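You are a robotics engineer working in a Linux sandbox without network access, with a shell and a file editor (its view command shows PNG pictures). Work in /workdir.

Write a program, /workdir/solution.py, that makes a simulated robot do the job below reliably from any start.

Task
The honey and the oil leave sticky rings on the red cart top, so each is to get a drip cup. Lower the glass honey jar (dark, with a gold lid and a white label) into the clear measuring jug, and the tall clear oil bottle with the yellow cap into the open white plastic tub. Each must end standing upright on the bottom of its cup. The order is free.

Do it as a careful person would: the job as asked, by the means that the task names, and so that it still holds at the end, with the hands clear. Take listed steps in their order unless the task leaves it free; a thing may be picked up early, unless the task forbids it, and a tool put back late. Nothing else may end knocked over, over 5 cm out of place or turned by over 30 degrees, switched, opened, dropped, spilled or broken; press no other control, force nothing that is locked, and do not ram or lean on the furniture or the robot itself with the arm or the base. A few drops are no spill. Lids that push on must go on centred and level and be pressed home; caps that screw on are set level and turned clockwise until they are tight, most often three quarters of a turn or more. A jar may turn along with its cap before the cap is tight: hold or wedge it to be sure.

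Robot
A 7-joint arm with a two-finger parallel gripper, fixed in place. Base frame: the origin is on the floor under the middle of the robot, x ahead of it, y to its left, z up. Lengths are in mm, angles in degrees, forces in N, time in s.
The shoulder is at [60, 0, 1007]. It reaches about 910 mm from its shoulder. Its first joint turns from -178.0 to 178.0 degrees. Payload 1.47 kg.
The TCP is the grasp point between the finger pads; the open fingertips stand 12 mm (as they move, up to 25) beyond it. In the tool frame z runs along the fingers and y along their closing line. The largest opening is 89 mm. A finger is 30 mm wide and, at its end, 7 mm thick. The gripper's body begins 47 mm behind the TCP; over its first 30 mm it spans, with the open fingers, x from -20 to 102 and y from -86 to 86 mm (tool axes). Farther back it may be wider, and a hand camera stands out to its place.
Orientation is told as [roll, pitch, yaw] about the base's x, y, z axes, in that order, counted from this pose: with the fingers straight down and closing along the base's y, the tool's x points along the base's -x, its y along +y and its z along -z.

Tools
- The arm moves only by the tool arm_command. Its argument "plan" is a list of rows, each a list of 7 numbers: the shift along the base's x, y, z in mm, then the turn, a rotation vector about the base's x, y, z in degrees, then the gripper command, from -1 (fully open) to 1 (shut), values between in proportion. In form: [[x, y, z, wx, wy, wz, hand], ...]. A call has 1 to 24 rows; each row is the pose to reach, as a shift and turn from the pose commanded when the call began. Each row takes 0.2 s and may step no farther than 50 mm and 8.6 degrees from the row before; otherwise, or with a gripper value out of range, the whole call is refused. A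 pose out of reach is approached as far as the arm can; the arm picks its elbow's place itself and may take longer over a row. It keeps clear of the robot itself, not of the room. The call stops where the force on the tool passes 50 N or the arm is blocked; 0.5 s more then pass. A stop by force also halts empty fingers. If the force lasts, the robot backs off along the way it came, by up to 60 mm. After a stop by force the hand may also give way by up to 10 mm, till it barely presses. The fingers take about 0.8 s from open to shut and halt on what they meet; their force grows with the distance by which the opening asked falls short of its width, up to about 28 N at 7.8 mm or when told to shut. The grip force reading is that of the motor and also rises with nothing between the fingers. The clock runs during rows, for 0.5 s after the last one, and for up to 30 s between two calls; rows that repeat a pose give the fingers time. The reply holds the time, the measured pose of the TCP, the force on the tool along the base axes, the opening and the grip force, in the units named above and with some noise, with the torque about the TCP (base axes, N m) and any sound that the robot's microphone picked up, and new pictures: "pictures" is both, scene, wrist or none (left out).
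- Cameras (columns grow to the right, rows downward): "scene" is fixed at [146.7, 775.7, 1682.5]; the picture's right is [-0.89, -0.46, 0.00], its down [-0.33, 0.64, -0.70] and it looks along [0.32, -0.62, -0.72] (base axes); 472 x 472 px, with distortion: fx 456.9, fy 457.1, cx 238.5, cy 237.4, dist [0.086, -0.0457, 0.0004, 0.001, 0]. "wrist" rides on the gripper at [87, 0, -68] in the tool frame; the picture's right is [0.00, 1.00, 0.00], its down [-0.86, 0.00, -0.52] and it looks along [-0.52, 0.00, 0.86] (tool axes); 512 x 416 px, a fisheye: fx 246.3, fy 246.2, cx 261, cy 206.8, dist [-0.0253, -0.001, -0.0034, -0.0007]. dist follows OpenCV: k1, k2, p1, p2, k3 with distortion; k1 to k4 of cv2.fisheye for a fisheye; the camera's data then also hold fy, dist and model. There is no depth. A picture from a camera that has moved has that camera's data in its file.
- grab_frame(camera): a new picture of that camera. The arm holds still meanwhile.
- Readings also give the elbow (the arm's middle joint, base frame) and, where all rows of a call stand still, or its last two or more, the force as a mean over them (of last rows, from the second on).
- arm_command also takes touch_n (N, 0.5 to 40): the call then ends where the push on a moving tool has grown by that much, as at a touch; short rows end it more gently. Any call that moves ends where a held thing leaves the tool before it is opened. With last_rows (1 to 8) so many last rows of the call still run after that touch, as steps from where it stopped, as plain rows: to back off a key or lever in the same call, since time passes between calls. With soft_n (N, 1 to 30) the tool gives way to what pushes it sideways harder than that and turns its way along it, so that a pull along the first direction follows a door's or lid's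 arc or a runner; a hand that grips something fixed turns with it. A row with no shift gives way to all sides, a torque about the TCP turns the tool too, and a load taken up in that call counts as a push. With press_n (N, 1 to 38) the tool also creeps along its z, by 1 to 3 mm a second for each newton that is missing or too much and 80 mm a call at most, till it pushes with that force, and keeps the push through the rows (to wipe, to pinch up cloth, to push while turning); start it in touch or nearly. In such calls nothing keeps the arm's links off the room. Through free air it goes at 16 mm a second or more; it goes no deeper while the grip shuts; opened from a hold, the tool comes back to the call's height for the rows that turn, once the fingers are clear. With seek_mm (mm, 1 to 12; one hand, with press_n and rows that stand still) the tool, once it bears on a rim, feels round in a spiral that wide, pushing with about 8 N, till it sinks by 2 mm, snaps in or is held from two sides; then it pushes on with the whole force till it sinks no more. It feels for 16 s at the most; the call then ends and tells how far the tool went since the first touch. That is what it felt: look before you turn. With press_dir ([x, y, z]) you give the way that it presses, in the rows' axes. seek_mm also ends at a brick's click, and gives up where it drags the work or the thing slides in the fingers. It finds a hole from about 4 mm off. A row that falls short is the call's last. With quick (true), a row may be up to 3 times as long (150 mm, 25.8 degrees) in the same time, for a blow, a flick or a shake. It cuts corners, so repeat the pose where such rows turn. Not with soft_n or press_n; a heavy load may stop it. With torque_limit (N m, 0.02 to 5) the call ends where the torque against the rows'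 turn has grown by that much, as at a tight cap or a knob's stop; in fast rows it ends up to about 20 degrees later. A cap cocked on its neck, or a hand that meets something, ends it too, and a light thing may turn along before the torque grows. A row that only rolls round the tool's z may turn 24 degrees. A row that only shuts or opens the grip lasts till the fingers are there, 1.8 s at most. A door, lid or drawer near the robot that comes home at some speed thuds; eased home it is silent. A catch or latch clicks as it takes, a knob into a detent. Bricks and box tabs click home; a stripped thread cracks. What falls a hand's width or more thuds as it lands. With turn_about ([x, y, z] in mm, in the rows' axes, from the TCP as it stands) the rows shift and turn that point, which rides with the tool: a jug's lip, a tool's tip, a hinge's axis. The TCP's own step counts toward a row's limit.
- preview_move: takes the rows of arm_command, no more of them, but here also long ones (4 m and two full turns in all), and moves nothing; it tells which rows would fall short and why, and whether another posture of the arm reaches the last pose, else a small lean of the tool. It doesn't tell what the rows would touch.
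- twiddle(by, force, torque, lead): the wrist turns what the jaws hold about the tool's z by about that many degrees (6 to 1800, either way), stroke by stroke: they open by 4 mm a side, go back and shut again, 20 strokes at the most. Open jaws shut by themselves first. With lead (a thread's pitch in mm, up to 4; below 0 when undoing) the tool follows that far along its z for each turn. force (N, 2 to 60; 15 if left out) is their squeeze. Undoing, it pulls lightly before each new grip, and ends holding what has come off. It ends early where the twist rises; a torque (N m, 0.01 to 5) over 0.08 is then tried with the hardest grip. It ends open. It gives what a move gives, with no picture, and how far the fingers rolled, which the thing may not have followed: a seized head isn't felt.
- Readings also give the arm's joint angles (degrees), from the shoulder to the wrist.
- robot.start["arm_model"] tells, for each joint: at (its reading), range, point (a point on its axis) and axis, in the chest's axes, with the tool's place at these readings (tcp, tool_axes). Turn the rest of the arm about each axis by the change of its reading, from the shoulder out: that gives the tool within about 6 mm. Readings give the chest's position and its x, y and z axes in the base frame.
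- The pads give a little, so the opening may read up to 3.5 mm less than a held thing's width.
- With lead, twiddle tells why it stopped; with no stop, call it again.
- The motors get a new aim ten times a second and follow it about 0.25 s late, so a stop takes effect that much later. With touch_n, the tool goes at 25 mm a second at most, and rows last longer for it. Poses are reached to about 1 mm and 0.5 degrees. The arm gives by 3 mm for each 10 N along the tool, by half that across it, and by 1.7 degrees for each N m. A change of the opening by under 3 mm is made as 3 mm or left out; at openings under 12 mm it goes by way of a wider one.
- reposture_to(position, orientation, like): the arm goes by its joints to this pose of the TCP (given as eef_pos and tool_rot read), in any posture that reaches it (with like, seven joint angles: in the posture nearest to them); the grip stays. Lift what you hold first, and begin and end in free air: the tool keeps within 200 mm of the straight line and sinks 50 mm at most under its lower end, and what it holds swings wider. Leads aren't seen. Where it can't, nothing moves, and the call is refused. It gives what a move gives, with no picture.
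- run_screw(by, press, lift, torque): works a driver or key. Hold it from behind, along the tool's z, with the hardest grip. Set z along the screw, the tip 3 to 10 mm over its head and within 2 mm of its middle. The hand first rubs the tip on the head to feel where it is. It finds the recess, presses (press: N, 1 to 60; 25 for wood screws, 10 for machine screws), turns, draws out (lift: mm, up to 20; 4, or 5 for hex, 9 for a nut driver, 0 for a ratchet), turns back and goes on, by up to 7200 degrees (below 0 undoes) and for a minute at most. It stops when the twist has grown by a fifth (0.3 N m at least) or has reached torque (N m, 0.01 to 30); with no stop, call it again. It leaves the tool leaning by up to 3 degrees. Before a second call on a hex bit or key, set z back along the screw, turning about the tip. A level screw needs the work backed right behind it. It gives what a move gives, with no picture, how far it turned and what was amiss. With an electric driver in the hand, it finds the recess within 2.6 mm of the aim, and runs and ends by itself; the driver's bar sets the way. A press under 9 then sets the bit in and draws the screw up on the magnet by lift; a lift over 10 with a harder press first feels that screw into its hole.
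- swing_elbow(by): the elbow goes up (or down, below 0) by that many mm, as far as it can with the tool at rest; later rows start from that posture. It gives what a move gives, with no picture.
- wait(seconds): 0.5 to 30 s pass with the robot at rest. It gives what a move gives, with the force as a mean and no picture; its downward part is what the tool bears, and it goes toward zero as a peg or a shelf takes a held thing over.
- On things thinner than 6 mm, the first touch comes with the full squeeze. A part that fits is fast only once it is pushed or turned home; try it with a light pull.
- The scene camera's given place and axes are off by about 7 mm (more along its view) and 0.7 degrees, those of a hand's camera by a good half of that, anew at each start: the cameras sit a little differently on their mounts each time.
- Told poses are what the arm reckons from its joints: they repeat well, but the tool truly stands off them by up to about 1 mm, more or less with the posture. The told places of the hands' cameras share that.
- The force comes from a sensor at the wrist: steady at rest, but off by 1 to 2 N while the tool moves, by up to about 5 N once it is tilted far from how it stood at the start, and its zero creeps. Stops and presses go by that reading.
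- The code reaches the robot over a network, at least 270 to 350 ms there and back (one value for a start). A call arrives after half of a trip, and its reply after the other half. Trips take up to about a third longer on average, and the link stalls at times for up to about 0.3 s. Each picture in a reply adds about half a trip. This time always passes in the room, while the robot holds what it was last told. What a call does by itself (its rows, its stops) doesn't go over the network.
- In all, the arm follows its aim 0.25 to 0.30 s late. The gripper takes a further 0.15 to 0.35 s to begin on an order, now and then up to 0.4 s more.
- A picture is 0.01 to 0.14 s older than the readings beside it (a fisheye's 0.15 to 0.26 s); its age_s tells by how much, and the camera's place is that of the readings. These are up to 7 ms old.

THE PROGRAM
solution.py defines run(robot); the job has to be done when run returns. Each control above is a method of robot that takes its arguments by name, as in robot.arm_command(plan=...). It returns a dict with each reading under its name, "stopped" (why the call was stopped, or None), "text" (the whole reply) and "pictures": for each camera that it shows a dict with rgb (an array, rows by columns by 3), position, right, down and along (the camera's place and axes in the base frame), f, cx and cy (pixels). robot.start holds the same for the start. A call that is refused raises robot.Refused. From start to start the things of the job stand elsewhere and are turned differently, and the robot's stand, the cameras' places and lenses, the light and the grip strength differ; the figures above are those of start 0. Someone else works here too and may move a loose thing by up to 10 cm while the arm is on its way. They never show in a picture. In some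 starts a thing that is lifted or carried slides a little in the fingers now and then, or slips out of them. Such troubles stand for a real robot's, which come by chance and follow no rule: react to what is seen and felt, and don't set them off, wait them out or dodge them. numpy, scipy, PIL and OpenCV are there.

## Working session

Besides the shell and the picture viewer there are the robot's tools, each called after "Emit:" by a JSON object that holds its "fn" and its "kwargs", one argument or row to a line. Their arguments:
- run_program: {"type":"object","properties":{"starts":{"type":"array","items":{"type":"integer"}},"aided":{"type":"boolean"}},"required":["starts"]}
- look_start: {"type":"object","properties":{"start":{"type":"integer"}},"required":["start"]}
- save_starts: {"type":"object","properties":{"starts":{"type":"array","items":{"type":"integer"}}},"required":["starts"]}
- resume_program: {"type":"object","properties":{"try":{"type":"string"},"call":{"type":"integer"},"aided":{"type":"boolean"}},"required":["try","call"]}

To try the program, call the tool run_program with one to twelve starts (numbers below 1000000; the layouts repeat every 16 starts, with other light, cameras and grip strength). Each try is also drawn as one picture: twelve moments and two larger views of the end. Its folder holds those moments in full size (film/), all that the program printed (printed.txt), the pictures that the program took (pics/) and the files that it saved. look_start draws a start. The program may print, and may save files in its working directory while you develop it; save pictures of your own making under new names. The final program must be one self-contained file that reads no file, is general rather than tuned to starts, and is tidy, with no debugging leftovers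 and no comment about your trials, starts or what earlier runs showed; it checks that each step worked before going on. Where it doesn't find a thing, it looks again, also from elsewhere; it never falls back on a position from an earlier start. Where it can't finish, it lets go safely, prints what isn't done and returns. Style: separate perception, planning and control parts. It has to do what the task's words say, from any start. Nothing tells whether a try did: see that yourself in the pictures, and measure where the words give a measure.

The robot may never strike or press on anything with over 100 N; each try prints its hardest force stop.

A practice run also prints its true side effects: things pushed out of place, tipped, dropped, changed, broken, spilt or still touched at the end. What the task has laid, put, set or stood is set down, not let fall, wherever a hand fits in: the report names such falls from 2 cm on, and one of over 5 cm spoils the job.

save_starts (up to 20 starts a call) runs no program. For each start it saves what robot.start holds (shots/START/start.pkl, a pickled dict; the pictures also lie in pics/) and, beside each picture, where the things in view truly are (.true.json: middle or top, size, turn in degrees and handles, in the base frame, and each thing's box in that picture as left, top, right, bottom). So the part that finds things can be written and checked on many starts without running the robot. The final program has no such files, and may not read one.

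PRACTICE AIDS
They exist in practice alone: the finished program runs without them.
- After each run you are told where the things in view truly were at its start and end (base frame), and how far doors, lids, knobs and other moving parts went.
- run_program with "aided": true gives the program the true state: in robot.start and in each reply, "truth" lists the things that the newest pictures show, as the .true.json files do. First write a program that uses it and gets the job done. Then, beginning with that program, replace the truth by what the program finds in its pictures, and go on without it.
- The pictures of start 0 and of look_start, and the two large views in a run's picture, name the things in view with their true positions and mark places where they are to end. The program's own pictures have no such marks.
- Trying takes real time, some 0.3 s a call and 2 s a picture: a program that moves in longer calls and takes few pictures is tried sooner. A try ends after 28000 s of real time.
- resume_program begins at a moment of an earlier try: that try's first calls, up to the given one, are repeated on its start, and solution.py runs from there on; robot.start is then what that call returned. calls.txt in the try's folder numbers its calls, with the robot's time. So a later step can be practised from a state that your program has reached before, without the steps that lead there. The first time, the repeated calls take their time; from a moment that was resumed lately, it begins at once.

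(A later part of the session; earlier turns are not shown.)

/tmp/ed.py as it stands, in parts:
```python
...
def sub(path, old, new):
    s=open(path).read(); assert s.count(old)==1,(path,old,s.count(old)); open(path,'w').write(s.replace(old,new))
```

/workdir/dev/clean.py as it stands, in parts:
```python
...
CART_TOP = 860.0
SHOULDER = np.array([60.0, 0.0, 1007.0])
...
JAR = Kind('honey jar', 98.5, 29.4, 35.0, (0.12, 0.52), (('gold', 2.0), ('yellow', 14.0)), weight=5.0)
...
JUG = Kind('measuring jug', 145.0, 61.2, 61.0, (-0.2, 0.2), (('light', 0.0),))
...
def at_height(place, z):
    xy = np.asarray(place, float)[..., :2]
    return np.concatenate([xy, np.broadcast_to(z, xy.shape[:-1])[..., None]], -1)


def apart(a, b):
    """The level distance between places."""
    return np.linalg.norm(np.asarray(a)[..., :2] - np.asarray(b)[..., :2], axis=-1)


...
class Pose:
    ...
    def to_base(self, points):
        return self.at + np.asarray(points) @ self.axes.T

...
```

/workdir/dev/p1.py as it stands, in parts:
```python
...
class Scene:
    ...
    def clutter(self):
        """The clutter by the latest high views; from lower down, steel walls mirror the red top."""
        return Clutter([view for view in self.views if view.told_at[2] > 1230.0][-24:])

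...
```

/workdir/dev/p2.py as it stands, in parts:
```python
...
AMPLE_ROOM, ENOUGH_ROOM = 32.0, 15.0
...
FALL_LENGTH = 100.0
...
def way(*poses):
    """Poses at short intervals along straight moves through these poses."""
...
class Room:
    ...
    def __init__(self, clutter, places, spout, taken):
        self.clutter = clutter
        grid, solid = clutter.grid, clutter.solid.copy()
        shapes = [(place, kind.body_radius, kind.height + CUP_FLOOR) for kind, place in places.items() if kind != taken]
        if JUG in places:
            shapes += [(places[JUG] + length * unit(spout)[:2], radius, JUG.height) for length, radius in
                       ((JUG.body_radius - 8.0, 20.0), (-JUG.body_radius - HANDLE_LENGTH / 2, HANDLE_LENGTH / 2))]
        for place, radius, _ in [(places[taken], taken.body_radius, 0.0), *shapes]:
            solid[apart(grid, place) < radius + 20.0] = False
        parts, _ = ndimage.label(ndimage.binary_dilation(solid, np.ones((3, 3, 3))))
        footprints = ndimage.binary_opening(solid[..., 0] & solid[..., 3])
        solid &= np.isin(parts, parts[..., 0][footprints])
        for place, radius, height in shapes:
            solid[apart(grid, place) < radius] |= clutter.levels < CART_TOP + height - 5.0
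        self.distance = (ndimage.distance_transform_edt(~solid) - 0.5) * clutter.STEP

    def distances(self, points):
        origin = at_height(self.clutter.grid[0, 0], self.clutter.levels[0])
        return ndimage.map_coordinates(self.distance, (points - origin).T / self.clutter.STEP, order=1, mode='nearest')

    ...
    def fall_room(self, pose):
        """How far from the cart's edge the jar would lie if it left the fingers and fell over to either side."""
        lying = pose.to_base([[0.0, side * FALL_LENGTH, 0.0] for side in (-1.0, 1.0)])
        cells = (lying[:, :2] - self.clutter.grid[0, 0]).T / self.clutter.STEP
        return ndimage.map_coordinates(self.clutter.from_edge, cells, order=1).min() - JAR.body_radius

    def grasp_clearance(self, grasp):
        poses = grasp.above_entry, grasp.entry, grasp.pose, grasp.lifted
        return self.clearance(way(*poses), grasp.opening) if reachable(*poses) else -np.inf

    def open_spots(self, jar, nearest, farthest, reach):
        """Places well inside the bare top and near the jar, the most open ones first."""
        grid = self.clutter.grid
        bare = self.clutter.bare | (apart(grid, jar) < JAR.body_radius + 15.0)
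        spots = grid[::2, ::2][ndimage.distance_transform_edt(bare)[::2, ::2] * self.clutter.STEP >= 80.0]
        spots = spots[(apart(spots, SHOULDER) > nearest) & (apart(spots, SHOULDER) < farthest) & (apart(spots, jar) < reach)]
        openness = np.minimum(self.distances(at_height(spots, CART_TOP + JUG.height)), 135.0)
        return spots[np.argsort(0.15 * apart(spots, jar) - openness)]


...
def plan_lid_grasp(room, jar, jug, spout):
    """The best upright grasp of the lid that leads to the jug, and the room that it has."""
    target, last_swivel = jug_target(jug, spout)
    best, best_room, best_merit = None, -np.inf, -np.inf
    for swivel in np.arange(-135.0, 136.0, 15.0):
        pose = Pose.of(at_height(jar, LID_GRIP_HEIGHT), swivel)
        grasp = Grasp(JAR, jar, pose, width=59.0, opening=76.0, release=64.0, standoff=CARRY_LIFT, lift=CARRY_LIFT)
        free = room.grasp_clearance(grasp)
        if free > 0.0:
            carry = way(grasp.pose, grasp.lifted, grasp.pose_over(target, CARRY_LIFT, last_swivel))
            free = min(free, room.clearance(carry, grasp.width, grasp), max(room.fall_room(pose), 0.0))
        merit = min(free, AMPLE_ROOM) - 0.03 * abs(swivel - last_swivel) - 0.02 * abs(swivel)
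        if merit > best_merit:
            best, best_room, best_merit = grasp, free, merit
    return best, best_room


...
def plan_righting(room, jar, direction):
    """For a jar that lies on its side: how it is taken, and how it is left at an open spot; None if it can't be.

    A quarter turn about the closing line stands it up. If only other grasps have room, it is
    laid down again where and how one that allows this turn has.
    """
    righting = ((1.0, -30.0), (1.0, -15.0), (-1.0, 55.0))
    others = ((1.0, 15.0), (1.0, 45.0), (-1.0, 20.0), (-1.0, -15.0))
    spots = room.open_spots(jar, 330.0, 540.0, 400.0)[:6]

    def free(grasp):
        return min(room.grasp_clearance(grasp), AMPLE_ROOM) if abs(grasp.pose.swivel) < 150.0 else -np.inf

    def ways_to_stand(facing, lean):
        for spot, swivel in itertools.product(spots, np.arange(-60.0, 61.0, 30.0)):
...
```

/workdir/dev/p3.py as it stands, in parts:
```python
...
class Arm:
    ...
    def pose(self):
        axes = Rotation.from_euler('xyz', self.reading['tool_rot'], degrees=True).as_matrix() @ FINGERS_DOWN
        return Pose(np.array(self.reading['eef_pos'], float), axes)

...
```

```bash
cd /workdir; cat dev/p1.py
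```

```text
# ======================================================================================
# Perception
# ======================================================================================

class View:
    """One picture, its colour layers and the camera that took it."""

    def __init__(self, picture, mount_error=None):
        self.lens = {key: picture[key] for key in ('f', 'fy', 'cx', 'cy', 'dist', 'model')}
        self.told_at = np.array(picture['position'], float)
        self.told_axes = np.array([picture['right'], picture['down'], picture['along']], float).T
        self.mount_error = np.zeros(6) if mount_error is None else mount_error
        rgb = cv2.GaussianBlur(np.asarray(picture['rgb'], np.float32), (0, 0), 0.6)
        r, g, b = cv2.split(rgb)
        level = rgb.max(2) + 15.0
        self.glow = r - np.maximum(g, b)
        self.red = self.glow / level
        self.yellow = (np.minimum(r, g) - b) / level
        self.gold = 0.5 * np.log(np.maximum(2.0 * g - 1.5 * b, 0.0) + 25.0)
        self.light = np.log(g + 20.0)
        self.bare_top = cv2.erode((self.red > 0.4).astype(np.float32), cv2.getStructuringElement(cv2.MORPH_ELLIPSE, (7, 7)))
        self.usable = np.ones(g.shape, np.float32)
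        if self.lens['model'] == 'fisheye':
            rows, columns = np.indices(g.shape)
            self.usable[np.hypot(columns - self.lens['cx'], rows - self.lens['cy']) > 1.03 * self.lens['f']] = 0.0

    def camera(self, error=None):
        """The camera's place and axes, corrected by its mount's error: a shift and a turn."""
        error = self.mount_error if error is None else error
        twist = Rotation.from_rotvec(error[3:], degrees=True).as_matrix()
        return self.told_at + self.told_axes @ error[:3], self.told_axes @ twist

    def pixels(self, points):
        at, axes = self.camera()
        x, y, z = np.moveaxis((np.asarray(points, float) - at) @ axes, -1, 0)
        k = self.lens['dist']
        if self.lens['model'] == 'fisheye':
            off_axis = np.hypot(x, y) + 1e-9
            angle = np.minimum(np.arctan2(off_axis, z), 1.5)
            scale = angle * np.polyval([k[3], k[2], k[1], k[0], 1.0], angle ** 2) / off_axis
        else:
            z = np.maximum(z, 1.0)
            scale = np.polyval([k[4], k[1], k[0], 1.0], np.minimum((x * x + y * y) / z ** 2, 1.0)) / z
        return np.stack([self.lens['f'] * scale * x + self.lens['cx'],
                         self.lens['fy'] * scale * y + self.lens['cy']], -1)

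    def pixel_size(self, point):
        return np.linalg.norm(self.camera()[0] - point) / self.lens['f']

    def sample(self, points, *layers):
        """Whether the picture shows each of a table of points, and the layers' values there."""
        pixels = self.pixels(points).astype(np.float32)
        seen = cv2.remap(self.usable, pixels, None, cv2.INTER_LINEAR) > 0.99
        return (seen, *(cv2.remap(layer, pixels, None, cv2.INTER_LINEAR, borderMode=cv2.BORDER_REPLICATE)
                        for layer in layers))

    def hide(self, points):
        """Ignore the part of the picture that the convex body of these points covers."""
        cv2.fillConvexPoly(self.usable, cv2.convexHull(np.round(self.pixels(points)).astype(np.int32)), 0.0)

    def hide_hand(self, pose, gap):
        finger = [(x * half, y, z) for x in np.linspace(-1.0, 1.0, 5)
                  for half, y, z in ((17, 0, 25), (17, 10, 25), (20, 0, -45), (22, 48, -45), (22, 26, -8))]
        for side in (-1, 1):
            self.hide(pose.to_base((np.array(finger) + [0, gap / 2, 0]) * [1, side, 1]))
        self.usable[int(0.87 * len(self.usable)):] = 0.0


def ring_kernel(inner, outer, step):
    """A ring's weights, which sum to 1, and the direction of each cell from its middle."""
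    cells = square_grid((0.0, 0.0), np.ceil(outer / step) * step, step)
    distance = np.linalg.norm(cells, axis=-1)
    ring = ((distance >= inner) & (distance <= outer)).astype(np.float32)
    return ring / ring.sum(), np.arctan2(cells[..., 1], cells[..., 0]).astype(np.float32)


def correlate(layer, kernel):
    return cv2.filter2D(layer.astype(np.float32), -1, kernel, borderType=cv2.BORDER_CONSTANT)


def top_scores(view, kind, top, grid):
    """How much each cell looks like the middle of a yellow lid, or of a cup's rim."""
    step = grid[1, 0, 0] - grid[0, 0, 0]
    seen, yellow, light = view.sample(at_height(grid, top), view.yellow, view.light)
    radius = kind.top_radius
    if kind.weight:
        yellow = np.clip((yellow - 0.08) / 0.15, 0.0, 1.0) * seen
        disc, _ = ring_kernel(0.0, 0.9 * radius, step)
        around, _ = ring_kernel(radius + 8.0, radius + 20.0, step)
        return correlate(yellow, disc) - correlate(yellow, around)
    dx, dy = np.gradient(light)
    slope = np.hypot(dx, dy) + 1e-6
    weight = ndimage.binary_erosion(seen) / (slope * (slope + 0.06))
    ring, direction = ring_kernel(radius - 5.0, radius + 2.0, step)
    score = (correlate(weight * (dx * dx - dy * dy), ring * np.cos(2 * direction))
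             + correlate(weight * 2 * dx * dy, ring * np.sin(2 * direction)))
    return 1.5 * score / np.maximum(correlate(seen, ring), 0.6)


@dataclass(eq=False)
class Sighting:
    """The ray from a camera to the middle of a thing's top, in the camera's axes."""
    view: View
    ray: np.ndarray
    top: float
    quality: float
    doubt: float

    def line(self, error=None):
        at, axes = self.view.camera(error)
        return at, axes @ self.ray / np.linalg.norm(self.ray)

    def place(self, error=None):
        at, along = self.line(error)
        return (at + along * (self.top - at[2]) / along[2])[:2]


def edge_slopes(view, kind, outline, top, centre, angles, radii):
    """How much the top's colour falls off outward per pixel, by angle and radius.

    On the camera's side the outline is the lower edge of the top's skirt.
    """
    layer, skirt = outline
    outward = unit(angles)
    toward_camera = outward[:, :2] @ (view.camera()[0][:2] - centre) > kind.top_radius
    levels = top - np.where(toward_camera, skirt, 0.0)
    points = at_height(centre, 0.0) + radii[:, None] * outward[:, None] + levels[:, None, None] * UP
    seen, values = view.sample(points, getattr(view, layer))
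    cells_per_pixel = view.pixel_size(at_height(centre, top)) / (radii[1] - radii[0])
    slopes = -ndimage.gaussian_filter1d(values, 0.6 * cells_per_pixel, axis=1, order=1, mode='nearest')
    return slopes * cells_per_pixel * seen, seen[:, len(radii) // 2]


def colour_fits(view, kind, top, centre):
    inner = 0.0 if kind.weight else 0.5 * kind.top_radius
    seen, red, yellow = view.sample(level_rings(centre, top, inner, 0.85 * kind.top_radius), view.red, view.yellow)
    return (seen.any() and kind.yellowness[0] < np.median(yellow[seen]) < kind.yellowness[1]
            and red[seen].mean() < 0.38)


def fit_outline(view, kind, outline, top, guess):
    angles = np.arange(0.0, 360.0, 4.0)
    design = np.column_stack([unit(angles)[:, :2], np.ones(len(angles))])
    centre = np.array(guess[:2], float)
    pixel = view.pixel_size(at_height(centre, top))
    tolerance = 0.4 + 0.4 * pixel
    for span in np.array([4.0, 2.5, 2.5]) + 2.0 * pixel:
        offsets = np.linspace(-span, span, 61)
        slopes, seen = edge_slopes(view, kind, outline, top, centre, angles, kind.top_radius + offsets)
        edge = offsets[slopes.argmax(1)]
        found = seen & (slopes.max(1) > 0.02) & (np.abs(edge) < 0.9 * span)
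        if found.mean() < 0.35:
            return None
        fit = np.zeros(3)
        for scale in (4.0, 2.0, 1.5, 1.0, 1.0):
            weights = found / (1.0 + ((edge - design @ fit) / (scale * tolerance)) ** 2)
            fit = np.linalg.lstsq(design * weights[:, None], edge * weights, rcond=None)[0]
        centre += fit[:2]
    on_circle = np.mean(found & (np.abs(edge - design @ fit) < 1.5 * tolerance))
    quality = on_circle / max(seen.mean(), 0.7)
    if quality < 0.48 or abs(fit[2]) > 3.0 or not colour_fits(view, kind, top, centre):
        return None
    at, axes = view.camera()
    ray = at_height(centre, top) - at
    slant = np.linalg.norm(ray) / abs(ray[2])
    return Sighting(view, ray @ axes, top, quality, (0.3 + 0.25 * pixel * slant ** 2) / on_circle ** 1.5)


def fit_top(view, kind, top, guess):
    """Fit the outline of a thing's top near a guess; None if the view shows no such outline."""
    fits = (fit_outline(view, kind, outline, top, guess) for outline in kind.outlines)
    return max(filter(None, fits), key=lambda sighting: sighting.quality, default=None)


def sight(view, kind, top, around, reach):
    """Everything within reach of a place that looks, in this view, like the top of this kind."""
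    grid = square_grid(around, reach + kind.top_radius + 20.0, 3.0)
    score = top_scores(view, kind, top, grid) * (apart(grid, around) <= reach)
    peaks = (score > 0.3) & (score == ndimage.maximum_filter(score, 9))
    sightings = []
    for guess in grid[peaks][np.argsort(-score[peaks])[:12]]:
        sighting = fit_top(view, kind, top, guess)
        if sighting and all(apart(sighting.place(), other.place()) > 10.0 for other in sightings):
            sightings.append(sighting)
    return sightings


def stands_on_cart(sighting, kind):
    foot = level_rings(sighting.place(), CART_TOP, kind.body_radius, kind.body_radius + 60.0)
    seen, red = sighting.view.sample(foot, sighting.view.red)
    return np.sum(seen & (red > 0.3)) > 0.15 * seen.sum()


class Track:
    """The sightings of one thing at one place."""

    def __init__(self, sightings):
        self.sightings = list(sightings)

    def place(self, error=None):
        return np.average([s.place(error) for s in self.sightings], axis=0,
                          weights=[s.doubt ** -2 for s in self.sightings])

    def misfits(self, error):
        place = self.place(error)
        return np.concatenate([(s.place(error) - place) / s.doubt for s in self.sightings])

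    def crossing(self):
        """The point nearest to all rays, which owes nothing to the height that the top should have."""
        lines = [(at, (np.eye(3) - np.outer(along, along)) / s.doubt ** 2)
                 for s in self.sightings for at, along in [s.line()]]
        return np.linalg.lstsq(sum(across for _, across in lines), sum(across @ at for at, across in lines),
                               rcond=None)[0]


def best_track(views, kind, top, around, reach, on_cart=True):
    """The place at which the views best agree to see this kind; None if no two do."""
    sightings = [s for view in views for s in sight(view, kind, top, around, reach)
                 if not on_cart or stands_on_cart(s, kind)]
    best, best_support = None, 0.09
    for seed in sightings:
        track = Track(s for s in sightings if apart(s.place(), seed.place()) < 6.0 + min(s.doubt + seed.doubt, 10.0))
        outline = level_rings(track.place(), top, 0.0, kind.top_radius)
        witnesses = sum(view.sample(outline)[0].mean() > 0.9 for view in views)
        support = (sum(s.quality ** 2 * np.exp(-0.1 * s.doubt) for s in track.sightings)
                   / (max(witnesses, len(track.sightings)) + 2.0))
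        if len(track.sightings) >= 2 and support > best_support:
            best, best_support = track, support
    return best


def spout_direction(track):
    """The direction in which the jug's rim bulges out to its spout."""
    angles = np.arange(0.0, 360.0, 2.0)
    offsets = np.arange(-4.0, 20.0, 0.5)
    beside = np.arange(-SPOUT_HALF_ANGLE, SPOUT_HALF_ANGLE + 1.0, 2.0)
    bulge = np.searchsorted(offsets, SPOUT_LENGTH * np.cos(np.radians(90.0 * beside / SPOUT_HALF_ANGLE)) ** 2 - 0.25)
    rows = (np.arange(len(angles))[:, None] + (beside / 2).astype(int)) % len(angles)
    score = np.zeros(len(angles))
    for s in track.sightings:
        slopes, _ = edge_slopes(s.view, JUG, JUG.outlines[0], s.top, s.place(), angles, JUG.top_radius + offsets)
        edges = ndimage.maximum_filter1d(np.clip(slopes, 0.0, 0.15), 3, axis=1)
        score += (edges[rows, bulge] - edges[rows, bulge[0]]).mean(1) / s.doubt
    return angles[score.argmax()]


def find_lying_jar(views, around, reach):
    """The middle of a jar that lies near a place, and the direction of its lid; None if none lies there.

    Seen on the level of its axis it is a patch of its own profile, duller than the top and golden at one end.
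    """
    step = 2.5
    grid = square_grid(around, reach + 80.0, step)
    count, dull, golden = np.zeros((3, *grid.shape[:2]))
    for view in views:
        seen, glow, yellow = view.sample(at_height(grid, CART_TOP + JAR.body_radius), view.glow, view.yellow)
        count += seen
        dull += seen * np.interp(glow / max(np.percentile(glow * seen, 95.0), 20.0), (0.3, 0.6), (1.0, 0.0))
        golden += seen * np.interp(yellow, (0.08, 0.23), (0.0, 1.0))
    dull, golden = dull / np.maximum(count, 1.0), golden / np.maximum(count, 1.0)
    cells = square_grid((0.0, 0.0), 80.0, step)
    best, best_score = None, 1.0
    for direction in np.arange(0.0, 360.0, 4.0):
        along, across, _ = np.moveaxis(at_height(cells, 0.0) @ turn('z', direction), -1, 0)
        radius = np.interp(along, (20.0, 32.0), (JAR.body_radius, JAR.top_radius))
        outside = np.maximum(np.abs(across) - radius, np.abs(along - 2.0) - 0.55 * JAR.height)
        inside, border = outside < 0.0, (outside > 4.0) & (outside < 14.0)
        lid, body = inside & (along > 40.0), inside & (along < 25.0)
        score = (correlate(dull, inside / inside.sum() - border / border.sum())
                 + 0.5 * correlate(golden, lid / lid.sum() - body / body.sum())) * (apart(grid, around) <= reach)
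        if score.max() > best_score:
            best, best_score = (grid.reshape(-1, 2)[score.argmax()], direction), score.max()
    return best


def cart_azimuths(views):
    """The range of azimuths in which these views show the red top within the arm's reach."""
    grid = square_grid(SHOULDER, 800.0, 10.0)
    red = np.any([seen & (bare > 0.9) for view in views
                  for seen, bare in [view.sample(at_height(grid, CART_TOP), view.bare_top)]], axis=0)
    red = ndimage.binary_opening(red, iterations=2) & (apart(grid, SHOULDER) < 760.0)
    return np.percentile(azimuth(grid[red]), [2.0, 99.0]) if red.sum() > 100 else None


class Clutter:
    """The room over the cart that no picture shows to be empty.

    A ray that ends on the red top has passed through air. What no such ray crosses counts as
    solid up to the height of the cooking gear, and so does all that lies under its low parts.
    """
    STEP, LOW, GEAR_TOP = 10.0, 1015.0, 1085.0

    def __init__(self, views):
        self.grid = square_grid(SHOULDER, 1000.0, self.STEP)
        self.levels = np.arange(CART_TOP + 15.0, 1200.0, self.STEP)
        votes = sum(self.red_behind(view, CART_TOP)[1] for view in views)
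        sure = ndimage.binary_opening(votes >= 2, iterations=2)
        self.bare = ndimage.binary_closing((votes >= 1) & ndimage.binary_dilation(sure, iterations=5))
        if not sure.any():
            raise Trouble('the cart top is not in the pictures')
        self.middle = self.grid[sure].mean(0)
        cart = np.zeros(sure.shape, np.uint8)
        cv2.fillConvexPoly(cart, cv2.convexHull(cv2.findNonZero(sure.astype(np.uint8))), 1)
        self.from_edge = ndimage.distance_transform_edt(cart) * self.STEP
        inland = cv2.erode(cart, np.ones((5, 5)))
        covered = ~ndimage.binary_dilation(self.bare, iterations=3)
        self.solid = np.zeros((*cart.shape, len(self.levels)), bool)
        for k, z in enumerate(self.levels[self.levels <= self.GEAR_TOP]):
            blocked, empty = np.any([self.red_behind(view, z, inland) for view in views], axis=0)
            self.solid[..., k] = (cart > 0) & ~empty & (blocked | covered)
        low = self.levels <= self.LOW
        self.solid[..., low] = np.logical_or.accumulate(self.solid[..., low][..., ::-1], axis=-1)[..., ::-1]

    def red_behind(self, view, z, cart=None):
        """The cells at this height whose rays should end on the cart, and those that end on red."""
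        seen, bare = view.sample(at_height(self.grid, z), view.bare_top)
        red = seen & (bare > 0.9)
        if cart is not None:
            at, _ = view.camera()
            ends = at[:2] + (self.grid - at[:2]) * (at[2] - CART_TOP) / max(at[2] - z, 1.0)
            cells = ((ends - self.grid[0, 0]) / self.STEP)[..., ::-1].astype(np.float32)
            seen &= cv2.remap(cart, cells, None, cv2.INTER_NEAREST) > 0
        return seen, red


class Scene:
    """Where the things stand. All sightings together also calibrate the hand camera's mount."""
    MOUNT_DOUBT = np.array([3.0, 3.0, 4.0, 0.35, 0.35, 0.35])

    def __init__(self):
        self.mount_error = np.zeros(6)
        self.views, self.tracks = [], []
        self.current = {}       # the track of each thing that has been seen where it now stands
        self.expected = {}      # where the hand has left the things not seen since

    def place(self, kind):
        return self.current[kind].place() if kind in self.current else self.expected.get(kind)

    def expect(self, kind, place):
        """Drop what was seen of a thing: it should now be at this place, or anywhere if that is None."""
        self.current.pop(kind, None)
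        self.expected[kind] = place

    def at_cup(self, kind):
        place, cup = self.place(kind), self.place(CUP_OF[kind])
        return place is not None and cup is not None and apart(place, cup) < CUP_OF[kind].top_radius

    def clutter(self):
        """The clutter by the latest high views; from lower down, steel walls mirror the red top."""
        return Clutter([view for view in self.views if view.told_at[2] > 1230.0][-24:])

    def spout(self):
        return spout_direction(self.current[JUG])

    def add_view(self, picture, pose, gap, held_points=None):
        view = View(picture, self.mount_error)
        view.hide_hand(pose, gap)
        if held_points is not None:
            view.hide(held_points)
        self.views.append(view)
        return view

    def calibrate(self):
        def misfits(error):
            return np.concatenate([error / self.MOUNT_DOUBT] + [track.misfits(error) for track in self.tracks])
        self.mount_error[:] = optimize.least_squares(misfits, self.mount_error, loss='soft_l1', max_nfev=12).x

    def adopt(self, kind, track):
        self.current[kind] = track
        self.tracks.append(track)
        self.calibrate()

    def find(self, kind, views, around=SHOULDER, reach=880.0):
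        """Look for a thing on the cart afresh."""
        track = best_track(views, kind, CART_TOP + kind.height, around, reach)
        if track:
            self.adopt(kind, track)
        return track is not None

    def confirm(self, kind, view):
        """Whether the view shows the thing about where it was; if so, its place is refined."""
        if kind not in self.current:
            return False
        track = self.current[kind]
        top, place = track.sightings[0].top, track.place()
        sightings = [s for s in (fit_top(view, kind, top, place), *sight(view, kind, top, place, 12.0)) if s]
        if not sightings:
            return False
        sighting = min(sightings, key=lambda s: s.doubt)
        track.sightings.append(sighting)
        self.calibrate()
        if apart(sighting.place(), track.place()) > 2.0 + 2.0 * sighting.doubt:
            self.adopt(kind, Track([track.sightings.pop()]))
        return True
```

```bash
cd /workdir; cat dev/dbg.py dev/topple.sh dev/x_topple.py dev/sum.sh dev/t27.py dev/t23.py; cat dev/replay.py; cat /tmp/ed.py
```

```text
# ---- development harness (not part of the final program) ----
import pickle as _pickle, functools as _ft, traceback as _tb
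_LOG = []; _TR = {}; _OUT = open('trace.txt', 'w')
_NAMES = {'honey jar': 'jar', 'measuring jug': 'jug', 'water tub': 'tub', 'sunflower oil bottle': 'bot'}
def _say(*a):
    print(*a, file=_OUT, flush=True)
class _Proxy:
    def __init__(s, robot):
        s._r = robot; s.start = robot.start; s.Refused = robot.Refused; s.n = 0; s._note('start', {}, robot.start)
    def _note(s, name, kw, r):
        _LOG.append((name, kw, r))
        for t in r.get('truth', []) or []:
            if t['name'] in _NAMES:
                n = _NAMES[t['name']]; v = [*t['centre'], t['yaw']]
                if n not in _TR or np.abs(np.subtract(v, _TR[n])).max() > 1.5: _say('      TRUTH', n, v, t.get('size'))
                _TR[n] = v
        if 'eef_pos' in r:
            _say(f"   #{s.n} {name} n={len(kw.get('plan', []))} t={r['t']} p={r['eef_pos']} F={r['ft_force']} gap={r['finger_gap']} q={[round(x) for x in r['joint angles']]} ez={r['elbow'][2]:.0f} {(r['stopped'] or '')[:70]}")
        else: _say(f"   #{s.n} {name} {kw}")
    def __getattr__(s, name):
        def call(**kw):
            s.n += 1
            r = getattr(s._r, name)(**kw); s._note(name, kw, r); return r
        return call
def _short(x):
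    if isinstance(x, Kind): return x.name
    if isinstance(x, Grasp): return f'Grasp({np.round(x.place,1)} sw={x.pose.swivel:.0f} lean={x.pose.lean:.0f})'
    if isinstance(x, Pose): return f'Pose({np.round(x.at,1)} sw={x.swivel:.0f} lean={x.lean:.0f})'
    if isinstance(x, Track): return f'Track({np.round(x.place(),1)} n={len(x.sightings)} z={x.crossing()[2]:.1f} q={[round(float(s.quality),2) for s in x.sightings]})'
    if isinstance(x, (tuple, list)): return '(' + ' '.join(map(_short, x[:4])) + ')'
    if isinstance(x, (np.ndarray, float)): return str(np.round(x, 1))
    if isinstance(x, (bool, np.bool_, type(None), str, int)): return str(x)
    return ''
def _trace(f, pre=False, extra=None):
    @_ft.wraps(f)
    def g(*a, **k):
        if pre: _say('>>', f.__name__, *map(_short, a))
        r = f(*a, **k)
        _say('<<', f.__name__, *([] if pre else map(_short, a)), '->', _short(r), extra(*a) if extra else '')
        return r
    return g
for _n in ('survey', 'spot', 'right_jar', 'approach', 'lower', 'let_go', 'recover', 'sight_jug', 'stands_in_cup'):
    setattr(Job, _n, _trace(getattr(Job, _n), True))
Scene.confirm = _trace(Scene.confirm, extra=lambda s, k, v: '' if k not in s.current else f'{np.round(s.place(k),1)} last {np.round(s.current[k].sightings[-1].place(),1)} q={s.current[k].sightings[-1].quality:.2f} d={s.current[k].sightings[-1].doubt:.2f} n={len(s.current[k].sightings)}')
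best_track = _trace(best_track); find_lying_jar = _trace(find_lying_jar); plan_righting = _trace(plan_righting); plan_bottle_grasp = _trace(plan_bottle_grasp)
_plg = plan_lid_grasp; _pf = plan_fetch
def plan_fetch(*a):
    global plan_lid_grasp
    keep = plan_lid_grasp; plan_lid_grasp = _plg
    try: r = _pf(*a)
    finally: plan_lid_grasp = keep
    _say('<< plan_fetch', _short(r)); return r
plan_lid_grasp = _trace(_plg)
_print = print
def print(*a, **k):
    _print(*a, **k)
    if 'file' not in k: _print('PRINT', *a, file=_OUT, flush=True)
_run = run
def run(robot):
    try: _run(_Proxy(robot))
    except Exception:
        _say(_tb.format_exc()); raise
    finally: _pickle.dump(_LOG, open('calls.pkl', 'wb'))
#!/bin/bash
cd /workdir/dev; ./build.sh; (cat clean.py dbg.py; echo "N_TOPPLES=$1"; cat x_topple.py) > ../solution.py

# ---- lay the jar on its side at the first lid lift(s) (development only) ----
_hoist = Job.hoist; _left = [N_TOPPLES]
def _hoist2(self, goal):
    g = self.grasp
    if g.kind != JAR or g.lift != CARRY_LIFT or not _left[0]: return _hoist(self, goal)
    _left[0] -= 1; arm = self.arm; start = arm.pose
    side = (1.0, -1.0)[(_left[0] + int(abs(start.at[0]))) % 2]
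    d = side * start.axes[:, 1]; axis = np.cross(UP, d)
    pivot = at_height(g.place, CART_TOP + 18.0) + 35.0 * d; poses = []
    for s in np.linspace(0, 1, 12)[1:]:
        R = Rotation.from_rotvec(axis * 52.0 * s, degrees=True).as_matrix()
        poses.append(Pose(pivot + R @ (start.at - pivot) - 15.0 * s * UP, R @ start.axes))
    try: arm.follow(poses)
    except Trouble as e: _say('topple', e)
    arm.set_fingers(89.0); p = arm.pose
    arm.follow([p.backed(b) for b in (10, 20, 30)] + [p.backed(30).shifted(h * UP) for h in (20, 50, 80)]); p = arm.pose
    rv = p.turn_to(start)
    arm.follow([Pose(p.at + s * (start.at + 70 * UP - p.at), Rotation.from_rotvec(rv * s, degrees=True).as_matrix() @ p.axes) for s in np.linspace(0, 1, 10)[1:]])
    _say('TOPPLED toward', np.degrees(np.arctan2(d[1], d[0])))
    raise Trouble('toppled on purpose')
Job.hoist = _hoist2
#!/bin/bash
# short summary of traces: dev/sum.sh 013
for d in /workdir/runs/$1_start*; do echo "== $(basename $d) calls=$(grep -c '^   #' $d/trace.txt) swings=$(grep -c swing_elbow $d/trace.txt) minez=$(grep -o 'ez=[0-9]*' $d/trace.txt | cut -d= -f2 | sort -n | head -1) $(grep -o ' t=[0-9.]*' $d/trace.txt | tail -1)"
grep -E "PRINT|plan_fetch|plan_lid|plan_bot|Traceback|confirm.*(jug|tub).*False|best_track.*None" $d/trace.txt | grep -v "stands in the" | cut -c1-150 | head -${2:-14}; done
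from replay import *
import time
for k,d in enumerate(LAYOUT_RUNS):
    r,P,sp=first_room(d); jar=P[JAR]; spot=jar
    g,free=plan_lid_grasp(r,jar,P[JUG],sp)
    if free<ENOUGH_ROOM:
        f,pl,ff=plan_fetch(r,jar,P[JUG],sp); spot=pl[-1]; g,f2=plan_lid_grasp(r,spot,P[JUG],sp)
    s=f'L{k}'
    for side in (1,-1):
        y=side*g.pose.axes[:2,1]; p=spot+88*y; a=np.degrees(np.arctan2(y[1],y[0])); t=time.time(); pl=plan_righting(r,p,a)
        s+=f' | r{apart(p,SHOULDER):.0f} jug{apart(p,P[JUG]):.0f} a{wrap(a-azimuth(p)):.0f}: '
        if pl: tk,lv=pl; s+=f"{'STAND' if lv.pose.at[2]>910 else 'lay'} {tk.pose.swivel:.0f}/{tk.pose.lean:.0f}>{lv.pose.swivel:.0f}/{lv.pose.lean:.0f} f{r.grasp_clearance(tk):.0f} by{apart(lv.place,p):.0f}"
        else: s+='NONE'
        s+=f' {time.time()-t:.1f}s'
    print(s,flush=True)
from replay import *
import time
ims=[]
for k,d in enumerate(LAYOUT_RUNS):
    r,P,sp=first_room(d); jar=P[JAR]; t=time.time()
    g,free=plan_lid_grasp(r,jar,P[JUG],sp)
    edge=r.fall_room(Pose(at_height(jar,0.),np.zeros((3,3))))+35
    s=f'L{k} edge{edge:.0f} gear{r.distances(at_height(jar,940.)[None])[0]:.0f} free {free:.0f}'+(f' sw{g.pose.swivel:.0f} fall{r.fall_room(g.pose):.0f}' if g else '')
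    spot=jar
    if free<ENOUGH_ROOM:
        f,pl,ff=plan_fetch(r,jar,P[JUG],sp); spot=pl[-1]; g,f2=plan_lid_grasp(r,spot,P[JUG],sp)
        s+=f' FETCH {ff:.0f} by {apart(spot,jar):.0f} r{apart(spot,SHOULDER):.0f} sw{g.pose.swivel:.0f} fall{r.fall_room(g.pose):.0f} gear{r.distances(at_height(spot,940.)[None])[0]:.0f}'
    print(s,f'{time.time()-t:.1f}s',flush=True)
    im=height_map(r,jar,250,6); px=lambda x:(int(153-(x[1]-jar[1])*.6),int(153-(x[0]-jar[0])*.6))
    cv2.circle(im,px(jar),21,(0,0,0),1); cv2.circle(im,px(spot),21,(255,0,255),1); cv2.line(im,px(g.pose.to_base([0,-130,0])),px(g.pose.to_base([0,130,0])),(255,0,255),1); ims.append(im)
cv2.imwrite('/workdir/w/t20.png',np.vstack([np.hstack(ims[i:i+4]) for i in range(0,16,4)]))
import pickle,sys,numpy as np,cv2
sys.path.insert(0,'/workdir/dev')
from clean import *
import clean
from mont import mont
def load(d): return pickle.load(open(f'/workdir/runs/{d}/calls.pkl','rb'))
def pose_of(r): return Pose(np.array(r['eef_pos'],float),Rotation.from_euler('xyz',r['tool_rot'],degrees=True).as_matrix()@FINGERS_DOWN)
def last_reading(L,i):
    while 'eef_pos' not in L[i][2]: i-=1
    return L[i][2]
def pic(L,i): return L[i][2]['pictures']['wrist']
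def bgr(L,i): return np.ascontiguousarray(np.asarray(pic(L,i)['rgb'])[...,::-1].astype(np.uint8))
def view(L,i,err=None):
    r=last_reading(L,i); v=View(pic(L,i),err); v.hide_hand(pose_of(r),r['finger_gap']); return v
def truth(L,i,name):
    while True:
        for t in L[i][2].get('truth',[]) or []:
            if t['name']==name: return np.array(t['centre'],float),t['yaw']
        i-=1
KINDS={k.name:k for k in (JAR,BOTTLE,JUG,TUB)}
def rooms(d): return pickle.load(open(f'/workdir/runs/{d}/rooms.pkl','rb'))
def views_of(L,o,last=24):
    vs=[]
    for i,held in o['views'][-last:]:
        v=view(L,i,o['err'])
        if held is not None: v.hide(held)
        vs.append(v)
    return vs
def room_of(L,o,last=24):
    return Room(Clutter(views_of(L,o,last)),{KINDS[k]:p for k,p in o['places'].items()},o['spout'],KINDS[o['kind']])
def height_map(room,centre,half=330,scale=10):
    c=room.clutter; solid=room.distance<0
    h=np.where(solid.any(-1),c.levels[solid.shape[-1]-1-solid[...,::-1].argmax(-1)],860)
    img=cv2.applyColorMap(np.clip((h-860)/280*255,0,255).astype(np.uint8),cv2.COLORMAP_JET); img[(h==860)&c.bare]=(255,255,255); img[(h==860)&~c.bare]=(90,90,90)
    i,j=((np.array(centre[:2])-c.grid[0,0])/10).round().astype(int); n=half//10
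    img=np.pad(img,((n,n),(n,n),(0,0)))[i:i+2*n+1,j:j+2*n+1][::-1,::-1]
    return cv2.resize(img,None,fx=scale,fy=scale,interpolation=cv2.INTER_NEAREST)
def first_room(d,taken=JAR):
    L=load(d); n=next(i for i,(a,k,r) in enumerate(L) if r.get('finger_gap',89)<80 or (r.get('eef_pos') and r['eef_pos'][2]<1150))
    vs=[view(L,i) for i in range(1,n) if L[i][0]=='grab_frame']
    jug,yaw=truth(L,n,'measuring jug'); spout=(yaw+180)%360
    places={JAR:truth(L,n,'honey jar')[0][:2],JUG:jug[:2]+12.5*unit(spout)[:2],TUB:truth(L,n,'water tub')[0][:2],BOTTLE:truth(L,n,'sunflower oil bottle')[0][:2]}
    return Room(Clutter(vs),places,spout,taken),places,spout
LAYOUT_RUNS='014_start128 014_start129 014_start114 015_start131 014_start132 014_start133 015_start134 015_start135 015_start136 014_start137 015_start138 014_start27 015_start140 015_start141 014_start126 015_start143'.split()
def joints_at(L,r):
    m=L[0][2]['arm_model']; R=np.eye(3); t=np.zeros(3); P=[]; A=[]
    for q,q0,p,a in zip(r['joint angles'],m['at'],m['point'],m['axis']):
        p=np.array(p); a=np.array(a); P.append(R@p+t+[0,0,1007]); A.append(R@a)
        Ri=Rotation.from_rotvec(a/np.linalg.norm(a)*(q-q0),degrees=True).as_matrix(); t=t+R@(p-Ri@p); R=R@Ri
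    return np.array(P),np.array(A)
import re
def sub(path, old, new):
    s=open(path).read(); assert s.count(old)==1,(path,old,s.count(old)); open(path,'w').write(s.replace(old,new))
```

```bash
cd /workdir/dev; cat > /tmp/e1.py <<'EOF'
import sys; sys.path.insert(0,'/tmp')
from ed import sub
sub('p2.py','''        """How far from the cart's edge the jar would lie if it left the fingers and fell over to either side."""
        lying = pose.to_base([[0.0, side * FALL_LENGTH, 0.0] for side in (-1.0, 1.0)])
        cells = (lying[:, :2] - self.clutter.grid[0, 0]).T / self.clutter.STEP
        return ndimage.map_coordinates(self.clutter.from_edge, cells, order=1).min() - JAR.body_radius
''','''        """If the jar left the fingers and fell over to either side: its room from the cart's edge, and a hand's room there."""
        lying = pose.to_base([[0.0, side * FALL_LENGTH, 0.0] for side in (-1.0, 1.0)])
        cells = (lying[:, :2] - self.clutter.grid[0, 0]).T / self.clutter.STEP
        return (ndimage.map_coordinates(self.clutter.from_edge, cells, order=1).min() - JAR.body_radius,
                self.distances(at_height(lying, CART_TOP + 100.0)).min())
''')
sub('p2.py','max(room.fall_room(pose), 0.0))\n        merit = min(free, AMPLE_ROOM) - 0.03','max(edge, 0.0))\n        merit = min(free, AMPLE_ROOM) + 0.1 * min(beside, 110.0) - 0.03')
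sub('p2.py','''        free = room.grasp_clearance(grasp)
        if free > 0.0:
            carry = way(grasp.pose''','''        free, (edge, beside) = room.grasp_clearance(grasp), room.fall_room(pose)
        if free > 0.0:
            carry = way(grasp.pose''')
sub('p2.py','((1.0, -30.0), (1.0, -15.0), (-1.0, 55.0))','((1.0, -35.0), (1.0, -25.0), (-1.0, 55.0))')
EOF
python /tmp/e1.py; ./build.sh; sed -i 's/edge=r.fall_room(Pose(at_height(jar,0.),np.zeros((3,3))))+35/edge=r.fall_room(Pose(at_height(jar,0.),np.zeros((3,3))))[0]+35/; s/fall{r.fall_room(g.pose):.0f}/fall{np.round(r.fall_room(g.pose))}/g' t23.py; (python t23.py > /tmp/t23.txt &  python t27.py > /tmp/t27.txt; wait); cat /tmp/t23.txt /tmp/t27.txt
```

```text
1353 ../solution.py
L0 edge168 gear82 free -5 sw-135 fall[123.  38.] FETCH 26 by 79 r500 sw-120 fall[35. 18.] gear115 0.5s
L1 edge126 gear95 free 27 sw-105 fall[39.  7.] 0.1s
L2 edge44 gear172 free 9 sw60 fall[ 9. 93.] FETCH 30 by 34 r510 sw-120 fall[37. 77.] gear139 0.6s
L3 edge158 gear58 free -inf FETCH 30 by 98 r543 sw-120 fall[ 35. 107.] gear134 0.6s
L4 edge183 gear58 free -inf FETCH 3 by 200 r500 sw-135 fall[ 46. 112.] gear145 0.6s
L5 edge146 gear93 free 4 sw-120 fall[84. 32.] FETCH 30 by 57 r440 sw-120 fall[36. 35.] gear130 0.5s
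L6 edge179 gear86 free 11 sw-135 fall[127.  28.] FETCH 30 by 77 r480 sw-120 fall[41. 49.] gear136 0.6s
L7 edge55 gear179 free 10 sw45 fall[10. 97.] FETCH 28 by 32 r500 sw-120 fall[28. 92.] gear157 0.7s
L8 edge69 gear139 free 30 sw-120 fall[ 33. 133.] 0.1s
L9 edge57 gear151 free 20 sw60 fall[ 20. 172.] 0.1s
L10 edge57 gear164 free -inf FETCH 30 by 136 r522 sw-120 fall[39. 74.] gear144 0.6s
L11 edge150 gear103 free -inf FETCH 30 by 184 r556 sw-120 fall[ 55. 115.] gear143 0.6s
L12 edge126 gear91 free 25 sw-135 fall[ 79. 102.] 0.1s
L13 edge101 gear135 free 30 sw-120 fall[52. 46.] 0.1s
L14 edge183 gear74 free -inf FETCH 30 by 205 r440 sw-120 fall[36. 52.] gear135 0.6s
L15 edge175 gear72 free 1 sw-135 fall[135.  32.] FETCH 30 by 69 r460 sw-120 fall[50. 70.] gear139 0.6s
L0 | r426 jug100 a144: NONE 0.0s | r578 jug274 a-26: NONE 0.5s
L1 | r373 jug79 a161: NONE 0.0s | r543 jug244 a-13: NONE 0.0s
L2 | r436 jug151 a144: lay -37/-15>96/-15 f14 by46 0.4s | r588 jug322 a-26: lay -25/15>-84/15 f14 by146 0.8s
L3 | r469 jug195 a145: lay -36/20>33/20 f14 by33 1.2s | r621 jug361 a-26: lay -25/15>-84/15 f14 by116 0.7s
L4 | r443 jug192 a127: lay -55/-15>-31/-15 f14 by75 1.2s | r566 jug367 a-39: lay -38/15>-84/15 f14 by60 1.2s
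L5 | r367 jug107 a143: NONE 0.0s | r519 jug277 a-25: lay -24/15>-78/15 f8 by33 0.9s
L6 | r407 jug120 a144: lay -37/-15>-59/-15 f8 by143 0.4s | r558 jug284 a-25: lay -25/15>-84/15 f14 by43 0.8s
L7 | r426 jug167 a144: lay 143/15>-63/15 f14 by56 0.8s | r578 jug310 a-26: lay -25/15>-93/15 f14 by143 0.7s
L8 | r488 jug205 a145: lay -36/20>40/20 f14 by23 1.1s | r640 jug374 a-26: lay -26/15>-108/15 f14 by142 0.7s
L9 | r617 jug427 a-26: lay -25/15>-78/15 f14 by126 0.8s | r465 jug254 a145: STAND 144/-25>60/65 f9 by45 0.1s
L10 | r447 jug146 a144: lay -37/-15>94/-15 f14 by60 0.4s | r599 jug309 a-26: lay -25/15>-84/15 f14 by88 0.7s
L11 | r482 jug190 a145: lay -36/-15>-66/-15 f14 by8 1.1s | r633 jug366 a-26: lay -25/15>-90/15 f14 by108 0.8s
L12 | r475 jug252 a127: NONE 0.0s | r599 jug427 a-39: lay -38/15>-78/15 f7 by72 0.7s
L13 | r412 jug124 a144: lay -37/-15>99/-15 f9 by72 0.4s | r564 jug284 a-26: lay -25/15>-76/15 f11 by33 0.3s
L14 | r367 jug129 a143: lay -38/-15>94/-15 f12 by88 0.8s | r519 jug295 a-25: lay -24/15>-54/15 f3 by61 0.7s
L15 | r387 jug151 a143: lay -38/-15>-54/-15 f14 by128 0.4s | r538 jug314 a-25: lay -25/15>-54/15 f14 by79 0.7s
```

View /workdir/w/t20.png

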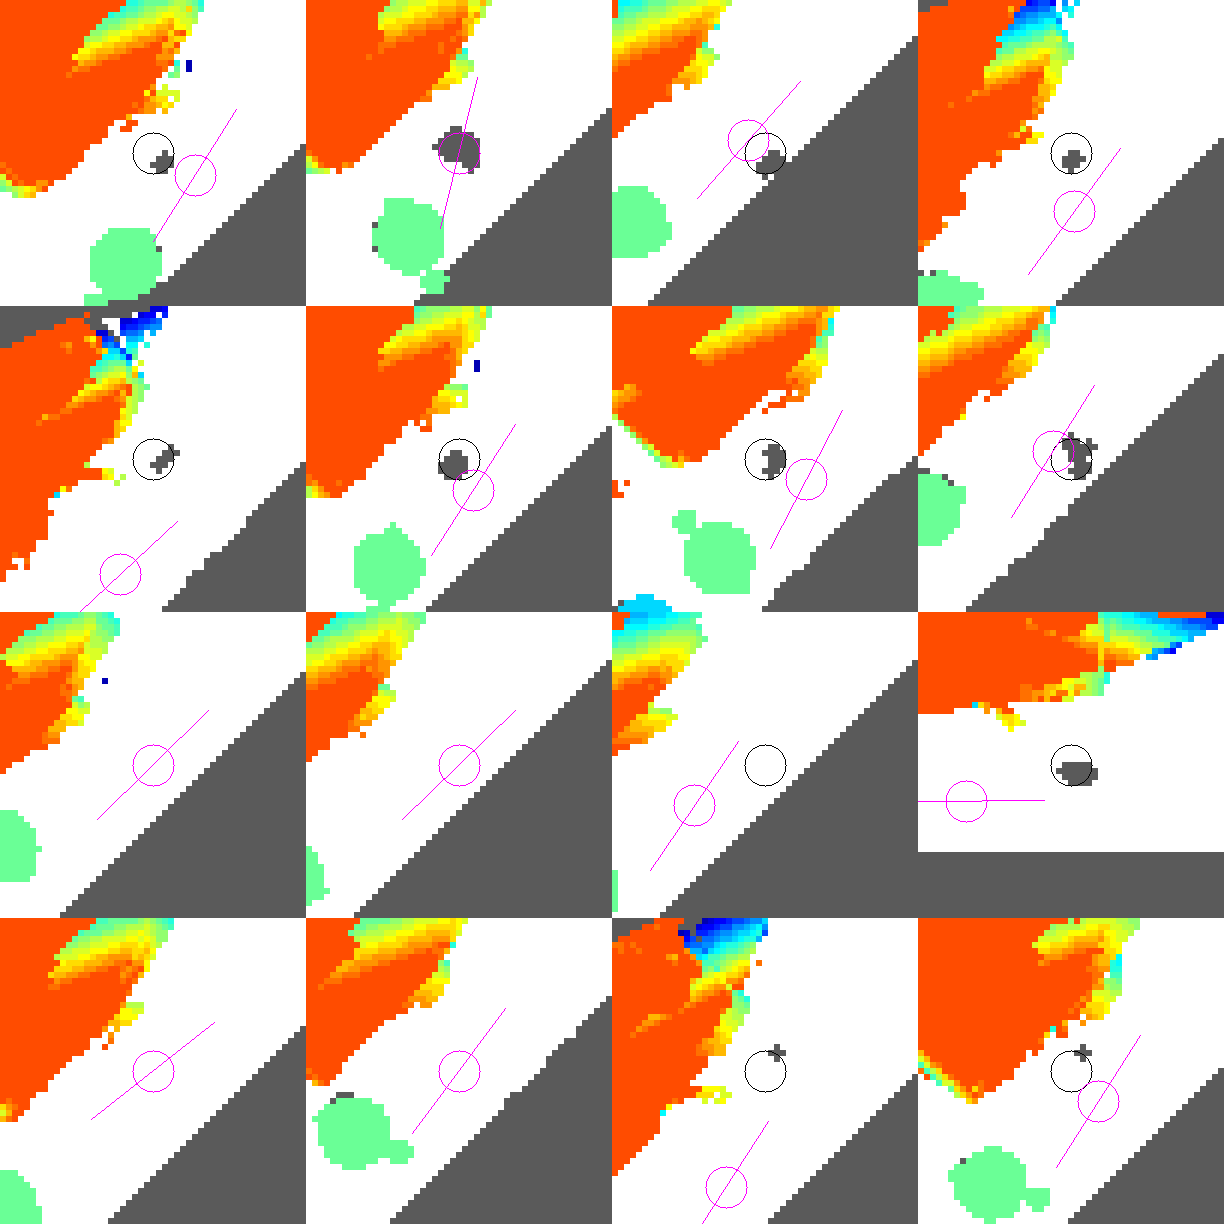

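```bash
cd /workdir/dev; cat > /tmp/e1.py <<'EOF'
import sys; sys.path.insert(0,'/tmp')
from ed import sub
sub('p2.py','''        """If the jar left the fingers and fell over to either side: its room from the cart's edge, and a hand's room there."""
''','''        """The room that the jar would have from the cart's edge and from the rest if it fell over to either side."""
''')
sub('p2.py','''        return (ndimage.map_coordinates(self.clutter.from_edge, cells, order=1).min() - JAR.body_radius,
                self.distances(at_height(lying, CART_TOP + 100.0)).min())
''','''        from_edge = ndimage.map_coordinates(self.clutter.from_edge, cells, order=1).min()
        from_rest = 0.5 * self.distances(at_height(lying, CART_TOP + JAR.height)).min()
        return max(min(from_edge, from_rest + 10.0) - JAR.body_radius, 0.0)
''')
sub('p2.py','max(edge, 0.0))\n        merit = min(free, AMPLE_ROOM) + 0.1 * min(beside, 110.0) - 0.03','room.fall_room(pose))\n        merit = min(free, AMPLE_ROOM) - 0.03')
sub('p2.py','''        free, (edge, beside) = room.grasp_clearance(grasp), room.fall_room(pose)
''','''        free = room.grasp_clearance(grasp)
''')
sub('p2.py','''        self.clutter = clutter
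''','''        self.clutter, self.places = clutter, places
''')
sub('p2.py','''        return spots[np.argsort(0.15 * apart(spots, jar) - openness)]''','''        from_jug = np.minimum(apart(spots, self.places.get(JUG, SHOULDER)), 270.0)
        return spots[np.argsort(0.15 * apart(spots, jar) - openness - 0.4 * from_jug)]''')
sub('p2.py','(-1.0, 55.0))','(-1.0, 45.0), (-1.0, 55.0))')
EOF
python /tmp/e1.py; ./build.sh; sed -i 's/edge=r.fall_room(Pose(at_height(jar,0.),np.zeros((3,3))))\[0\]+35/edge=0/' t23.py; (python t23.py > /tmp/t23.txt &  python t27.py > /tmp/t27.txt; wait); cat /tmp/t23.txt /tmp/t27.txt
```

```text
1355 ../solution.py
L0 edge0 gear82 free -5 sw-135 fall0.0 FETCH 26 by 132 r566 sw-135 fall27.0 gear123 0.6s
L1 edge0 gear95 free 0 sw-75 fall0.0 FETCH 30 by 155 r553 sw-120 fall40.0 gear120 0.7s
L2 edge0 gear172 free 9 sw60 fall9.0 FETCH 30 by 61 r553 sw-120 fall32.0 gear117 0.7s
L3 edge0 gear58 free -inf FETCH 29 by 98 r543 sw-120 fall29.0 gear134 0.6s
L4 edge0 gear58 free -inf FETCH 3 by 200 r500 sw-135 fall31.0 gear145 0.7s
L5 edge0 gear93 free -3 sw90 fall0.0 FETCH 30 by 84 r506 sw-120 fall32.0 gear109 0.6s
L6 edge0 gear86 free 0 sw-120 fall0.0 FETCH 29 by 129 r522 sw-135 fall29.0 gear148 0.6s
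L7 edge0 gear179 free 10 sw45 fall10.0 FETCH 29 by 34 r522 sw-120 fall29.0 gear147 0.7s
L8 edge0 gear139 free 30 sw-120 fall33.0 0.1s
L9 edge0 gear151 free 20 sw60 fall20.0 0.1s
L10 edge0 gear164 free -inf FETCH 30 by 83 r566 sw-120 fall37.0 gear125 0.6s
L11 edge0 gear103 free -inf FETCH 30 by 184 r556 sw-120 fall33.0 gear143 0.6s
L12 edge0 gear91 free 25 sw-135 fall26.0 0.1s
L13 edge0 gear135 free 0 sw-45 fall0.0 FETCH 30 by 72 r534 sw-120 fall32.0 gear130 0.7s
L14 edge0 gear74 free -inf FETCH 30 by 100 r553 sw-120 fall33.0 gear112 0.7s
L15 edge0 gear72 free 0 sw-120 fall0.0 FETCH 30 by 91 r484 sw-135 fall30.0 gear138 0.7s
L0 | r507 jug186 a128: NONE 1.7s | r631 jug358 a-39: NONE 1.5s
L1 | r479 jug217 a145: lay 144/15>130/15 f14 by60 1.6s | r631 jug393 a-26: lay -25/15>-78/15 f14 by116 0.7s
L2 | r479 jug189 a145: lay -36/20>36/20 f14 by21 1.3s | r631 jug363 a-26: lay -25/15>-114/15 f14 by187 0.9s
L3 | r469 jug195 a145: lay -36/20>5/20 f14 by60 1.3s | r621 jug361 a-26: lay -25/15>-84/15 f14 by116 0.9s
L4 | r443 jug192 a127: lay -55/-15>-31/-15 f14 by75 1.3s | r566 jug367 a-39: lay -38/15>-84/15 f14 by60 1.3s
L5 | r432 jug188 a144: lay -37/20>-20/20 f14 by116 1.6s | r584 jug363 a-26: lay -25/15>-78/15 f14 by60 1.0s
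L6 | r464 jug183 a127: lay -54/-15>-57/-15 f14 by88 1.6s | r587 jug359 a-39: lay -38/15>-84/15 f14 by88 1.7s
L7 | r447 jug188 a144: STAND 143/-25>60/65 f3 by61 0.2s | r599 jug339 a-26: lay -25/15>-93/15 f14 by172 1.2s
L8 | r488 jug205 a145: lay -36/20>11/20 f14 by42 1.6s | r640 jug374 a-26: lay -26/15>-108/15 f14 by142 1.1s
L9 | r617 jug427 a-26: lay -25/15>-78/15 f14 by126 1.2s | r465 jug254 a145: STAND 144/-25>60/65 f9 by43 0.3s
L10 | r491 jug197 a145: lay -36/20>5/20 f14 by33 1.5s | r643 jug367 a-26: lay -26/15>-84/15 f14 by144 1.1s
L11 | r482 jug190 a145: lay -36/-15>-64/-15 f14 by48 1.5s | r633 jug366 a-26: lay -25/15>-90/15 f14 by108 1.0s
L12 | r475 jug252 a127: NONE 0.0s | r599 jug427 a-39: lay -38/15>-78/15 f7 by72 1.1s
L13 | r460 jug190 a145: lay -37/-15>99/-15 f14 by24 1.5s | r611 jug358 a-26: lay -25/15>-76/15 f14 by88 1.0s
L14 | r479 jug264 a145: STAND 144/-25>60/65 f4 by5 0.3s | r631 jug439 a-26: lay -25/15>-78/15 f14 by116 1.0s
L15 | r426 jug186 a127: lay -55/-15>-54/-15 f14 by88 1.6s | r549 jug362 a-38: lay -38/15>-79/15 f14 by60 1.5s
```

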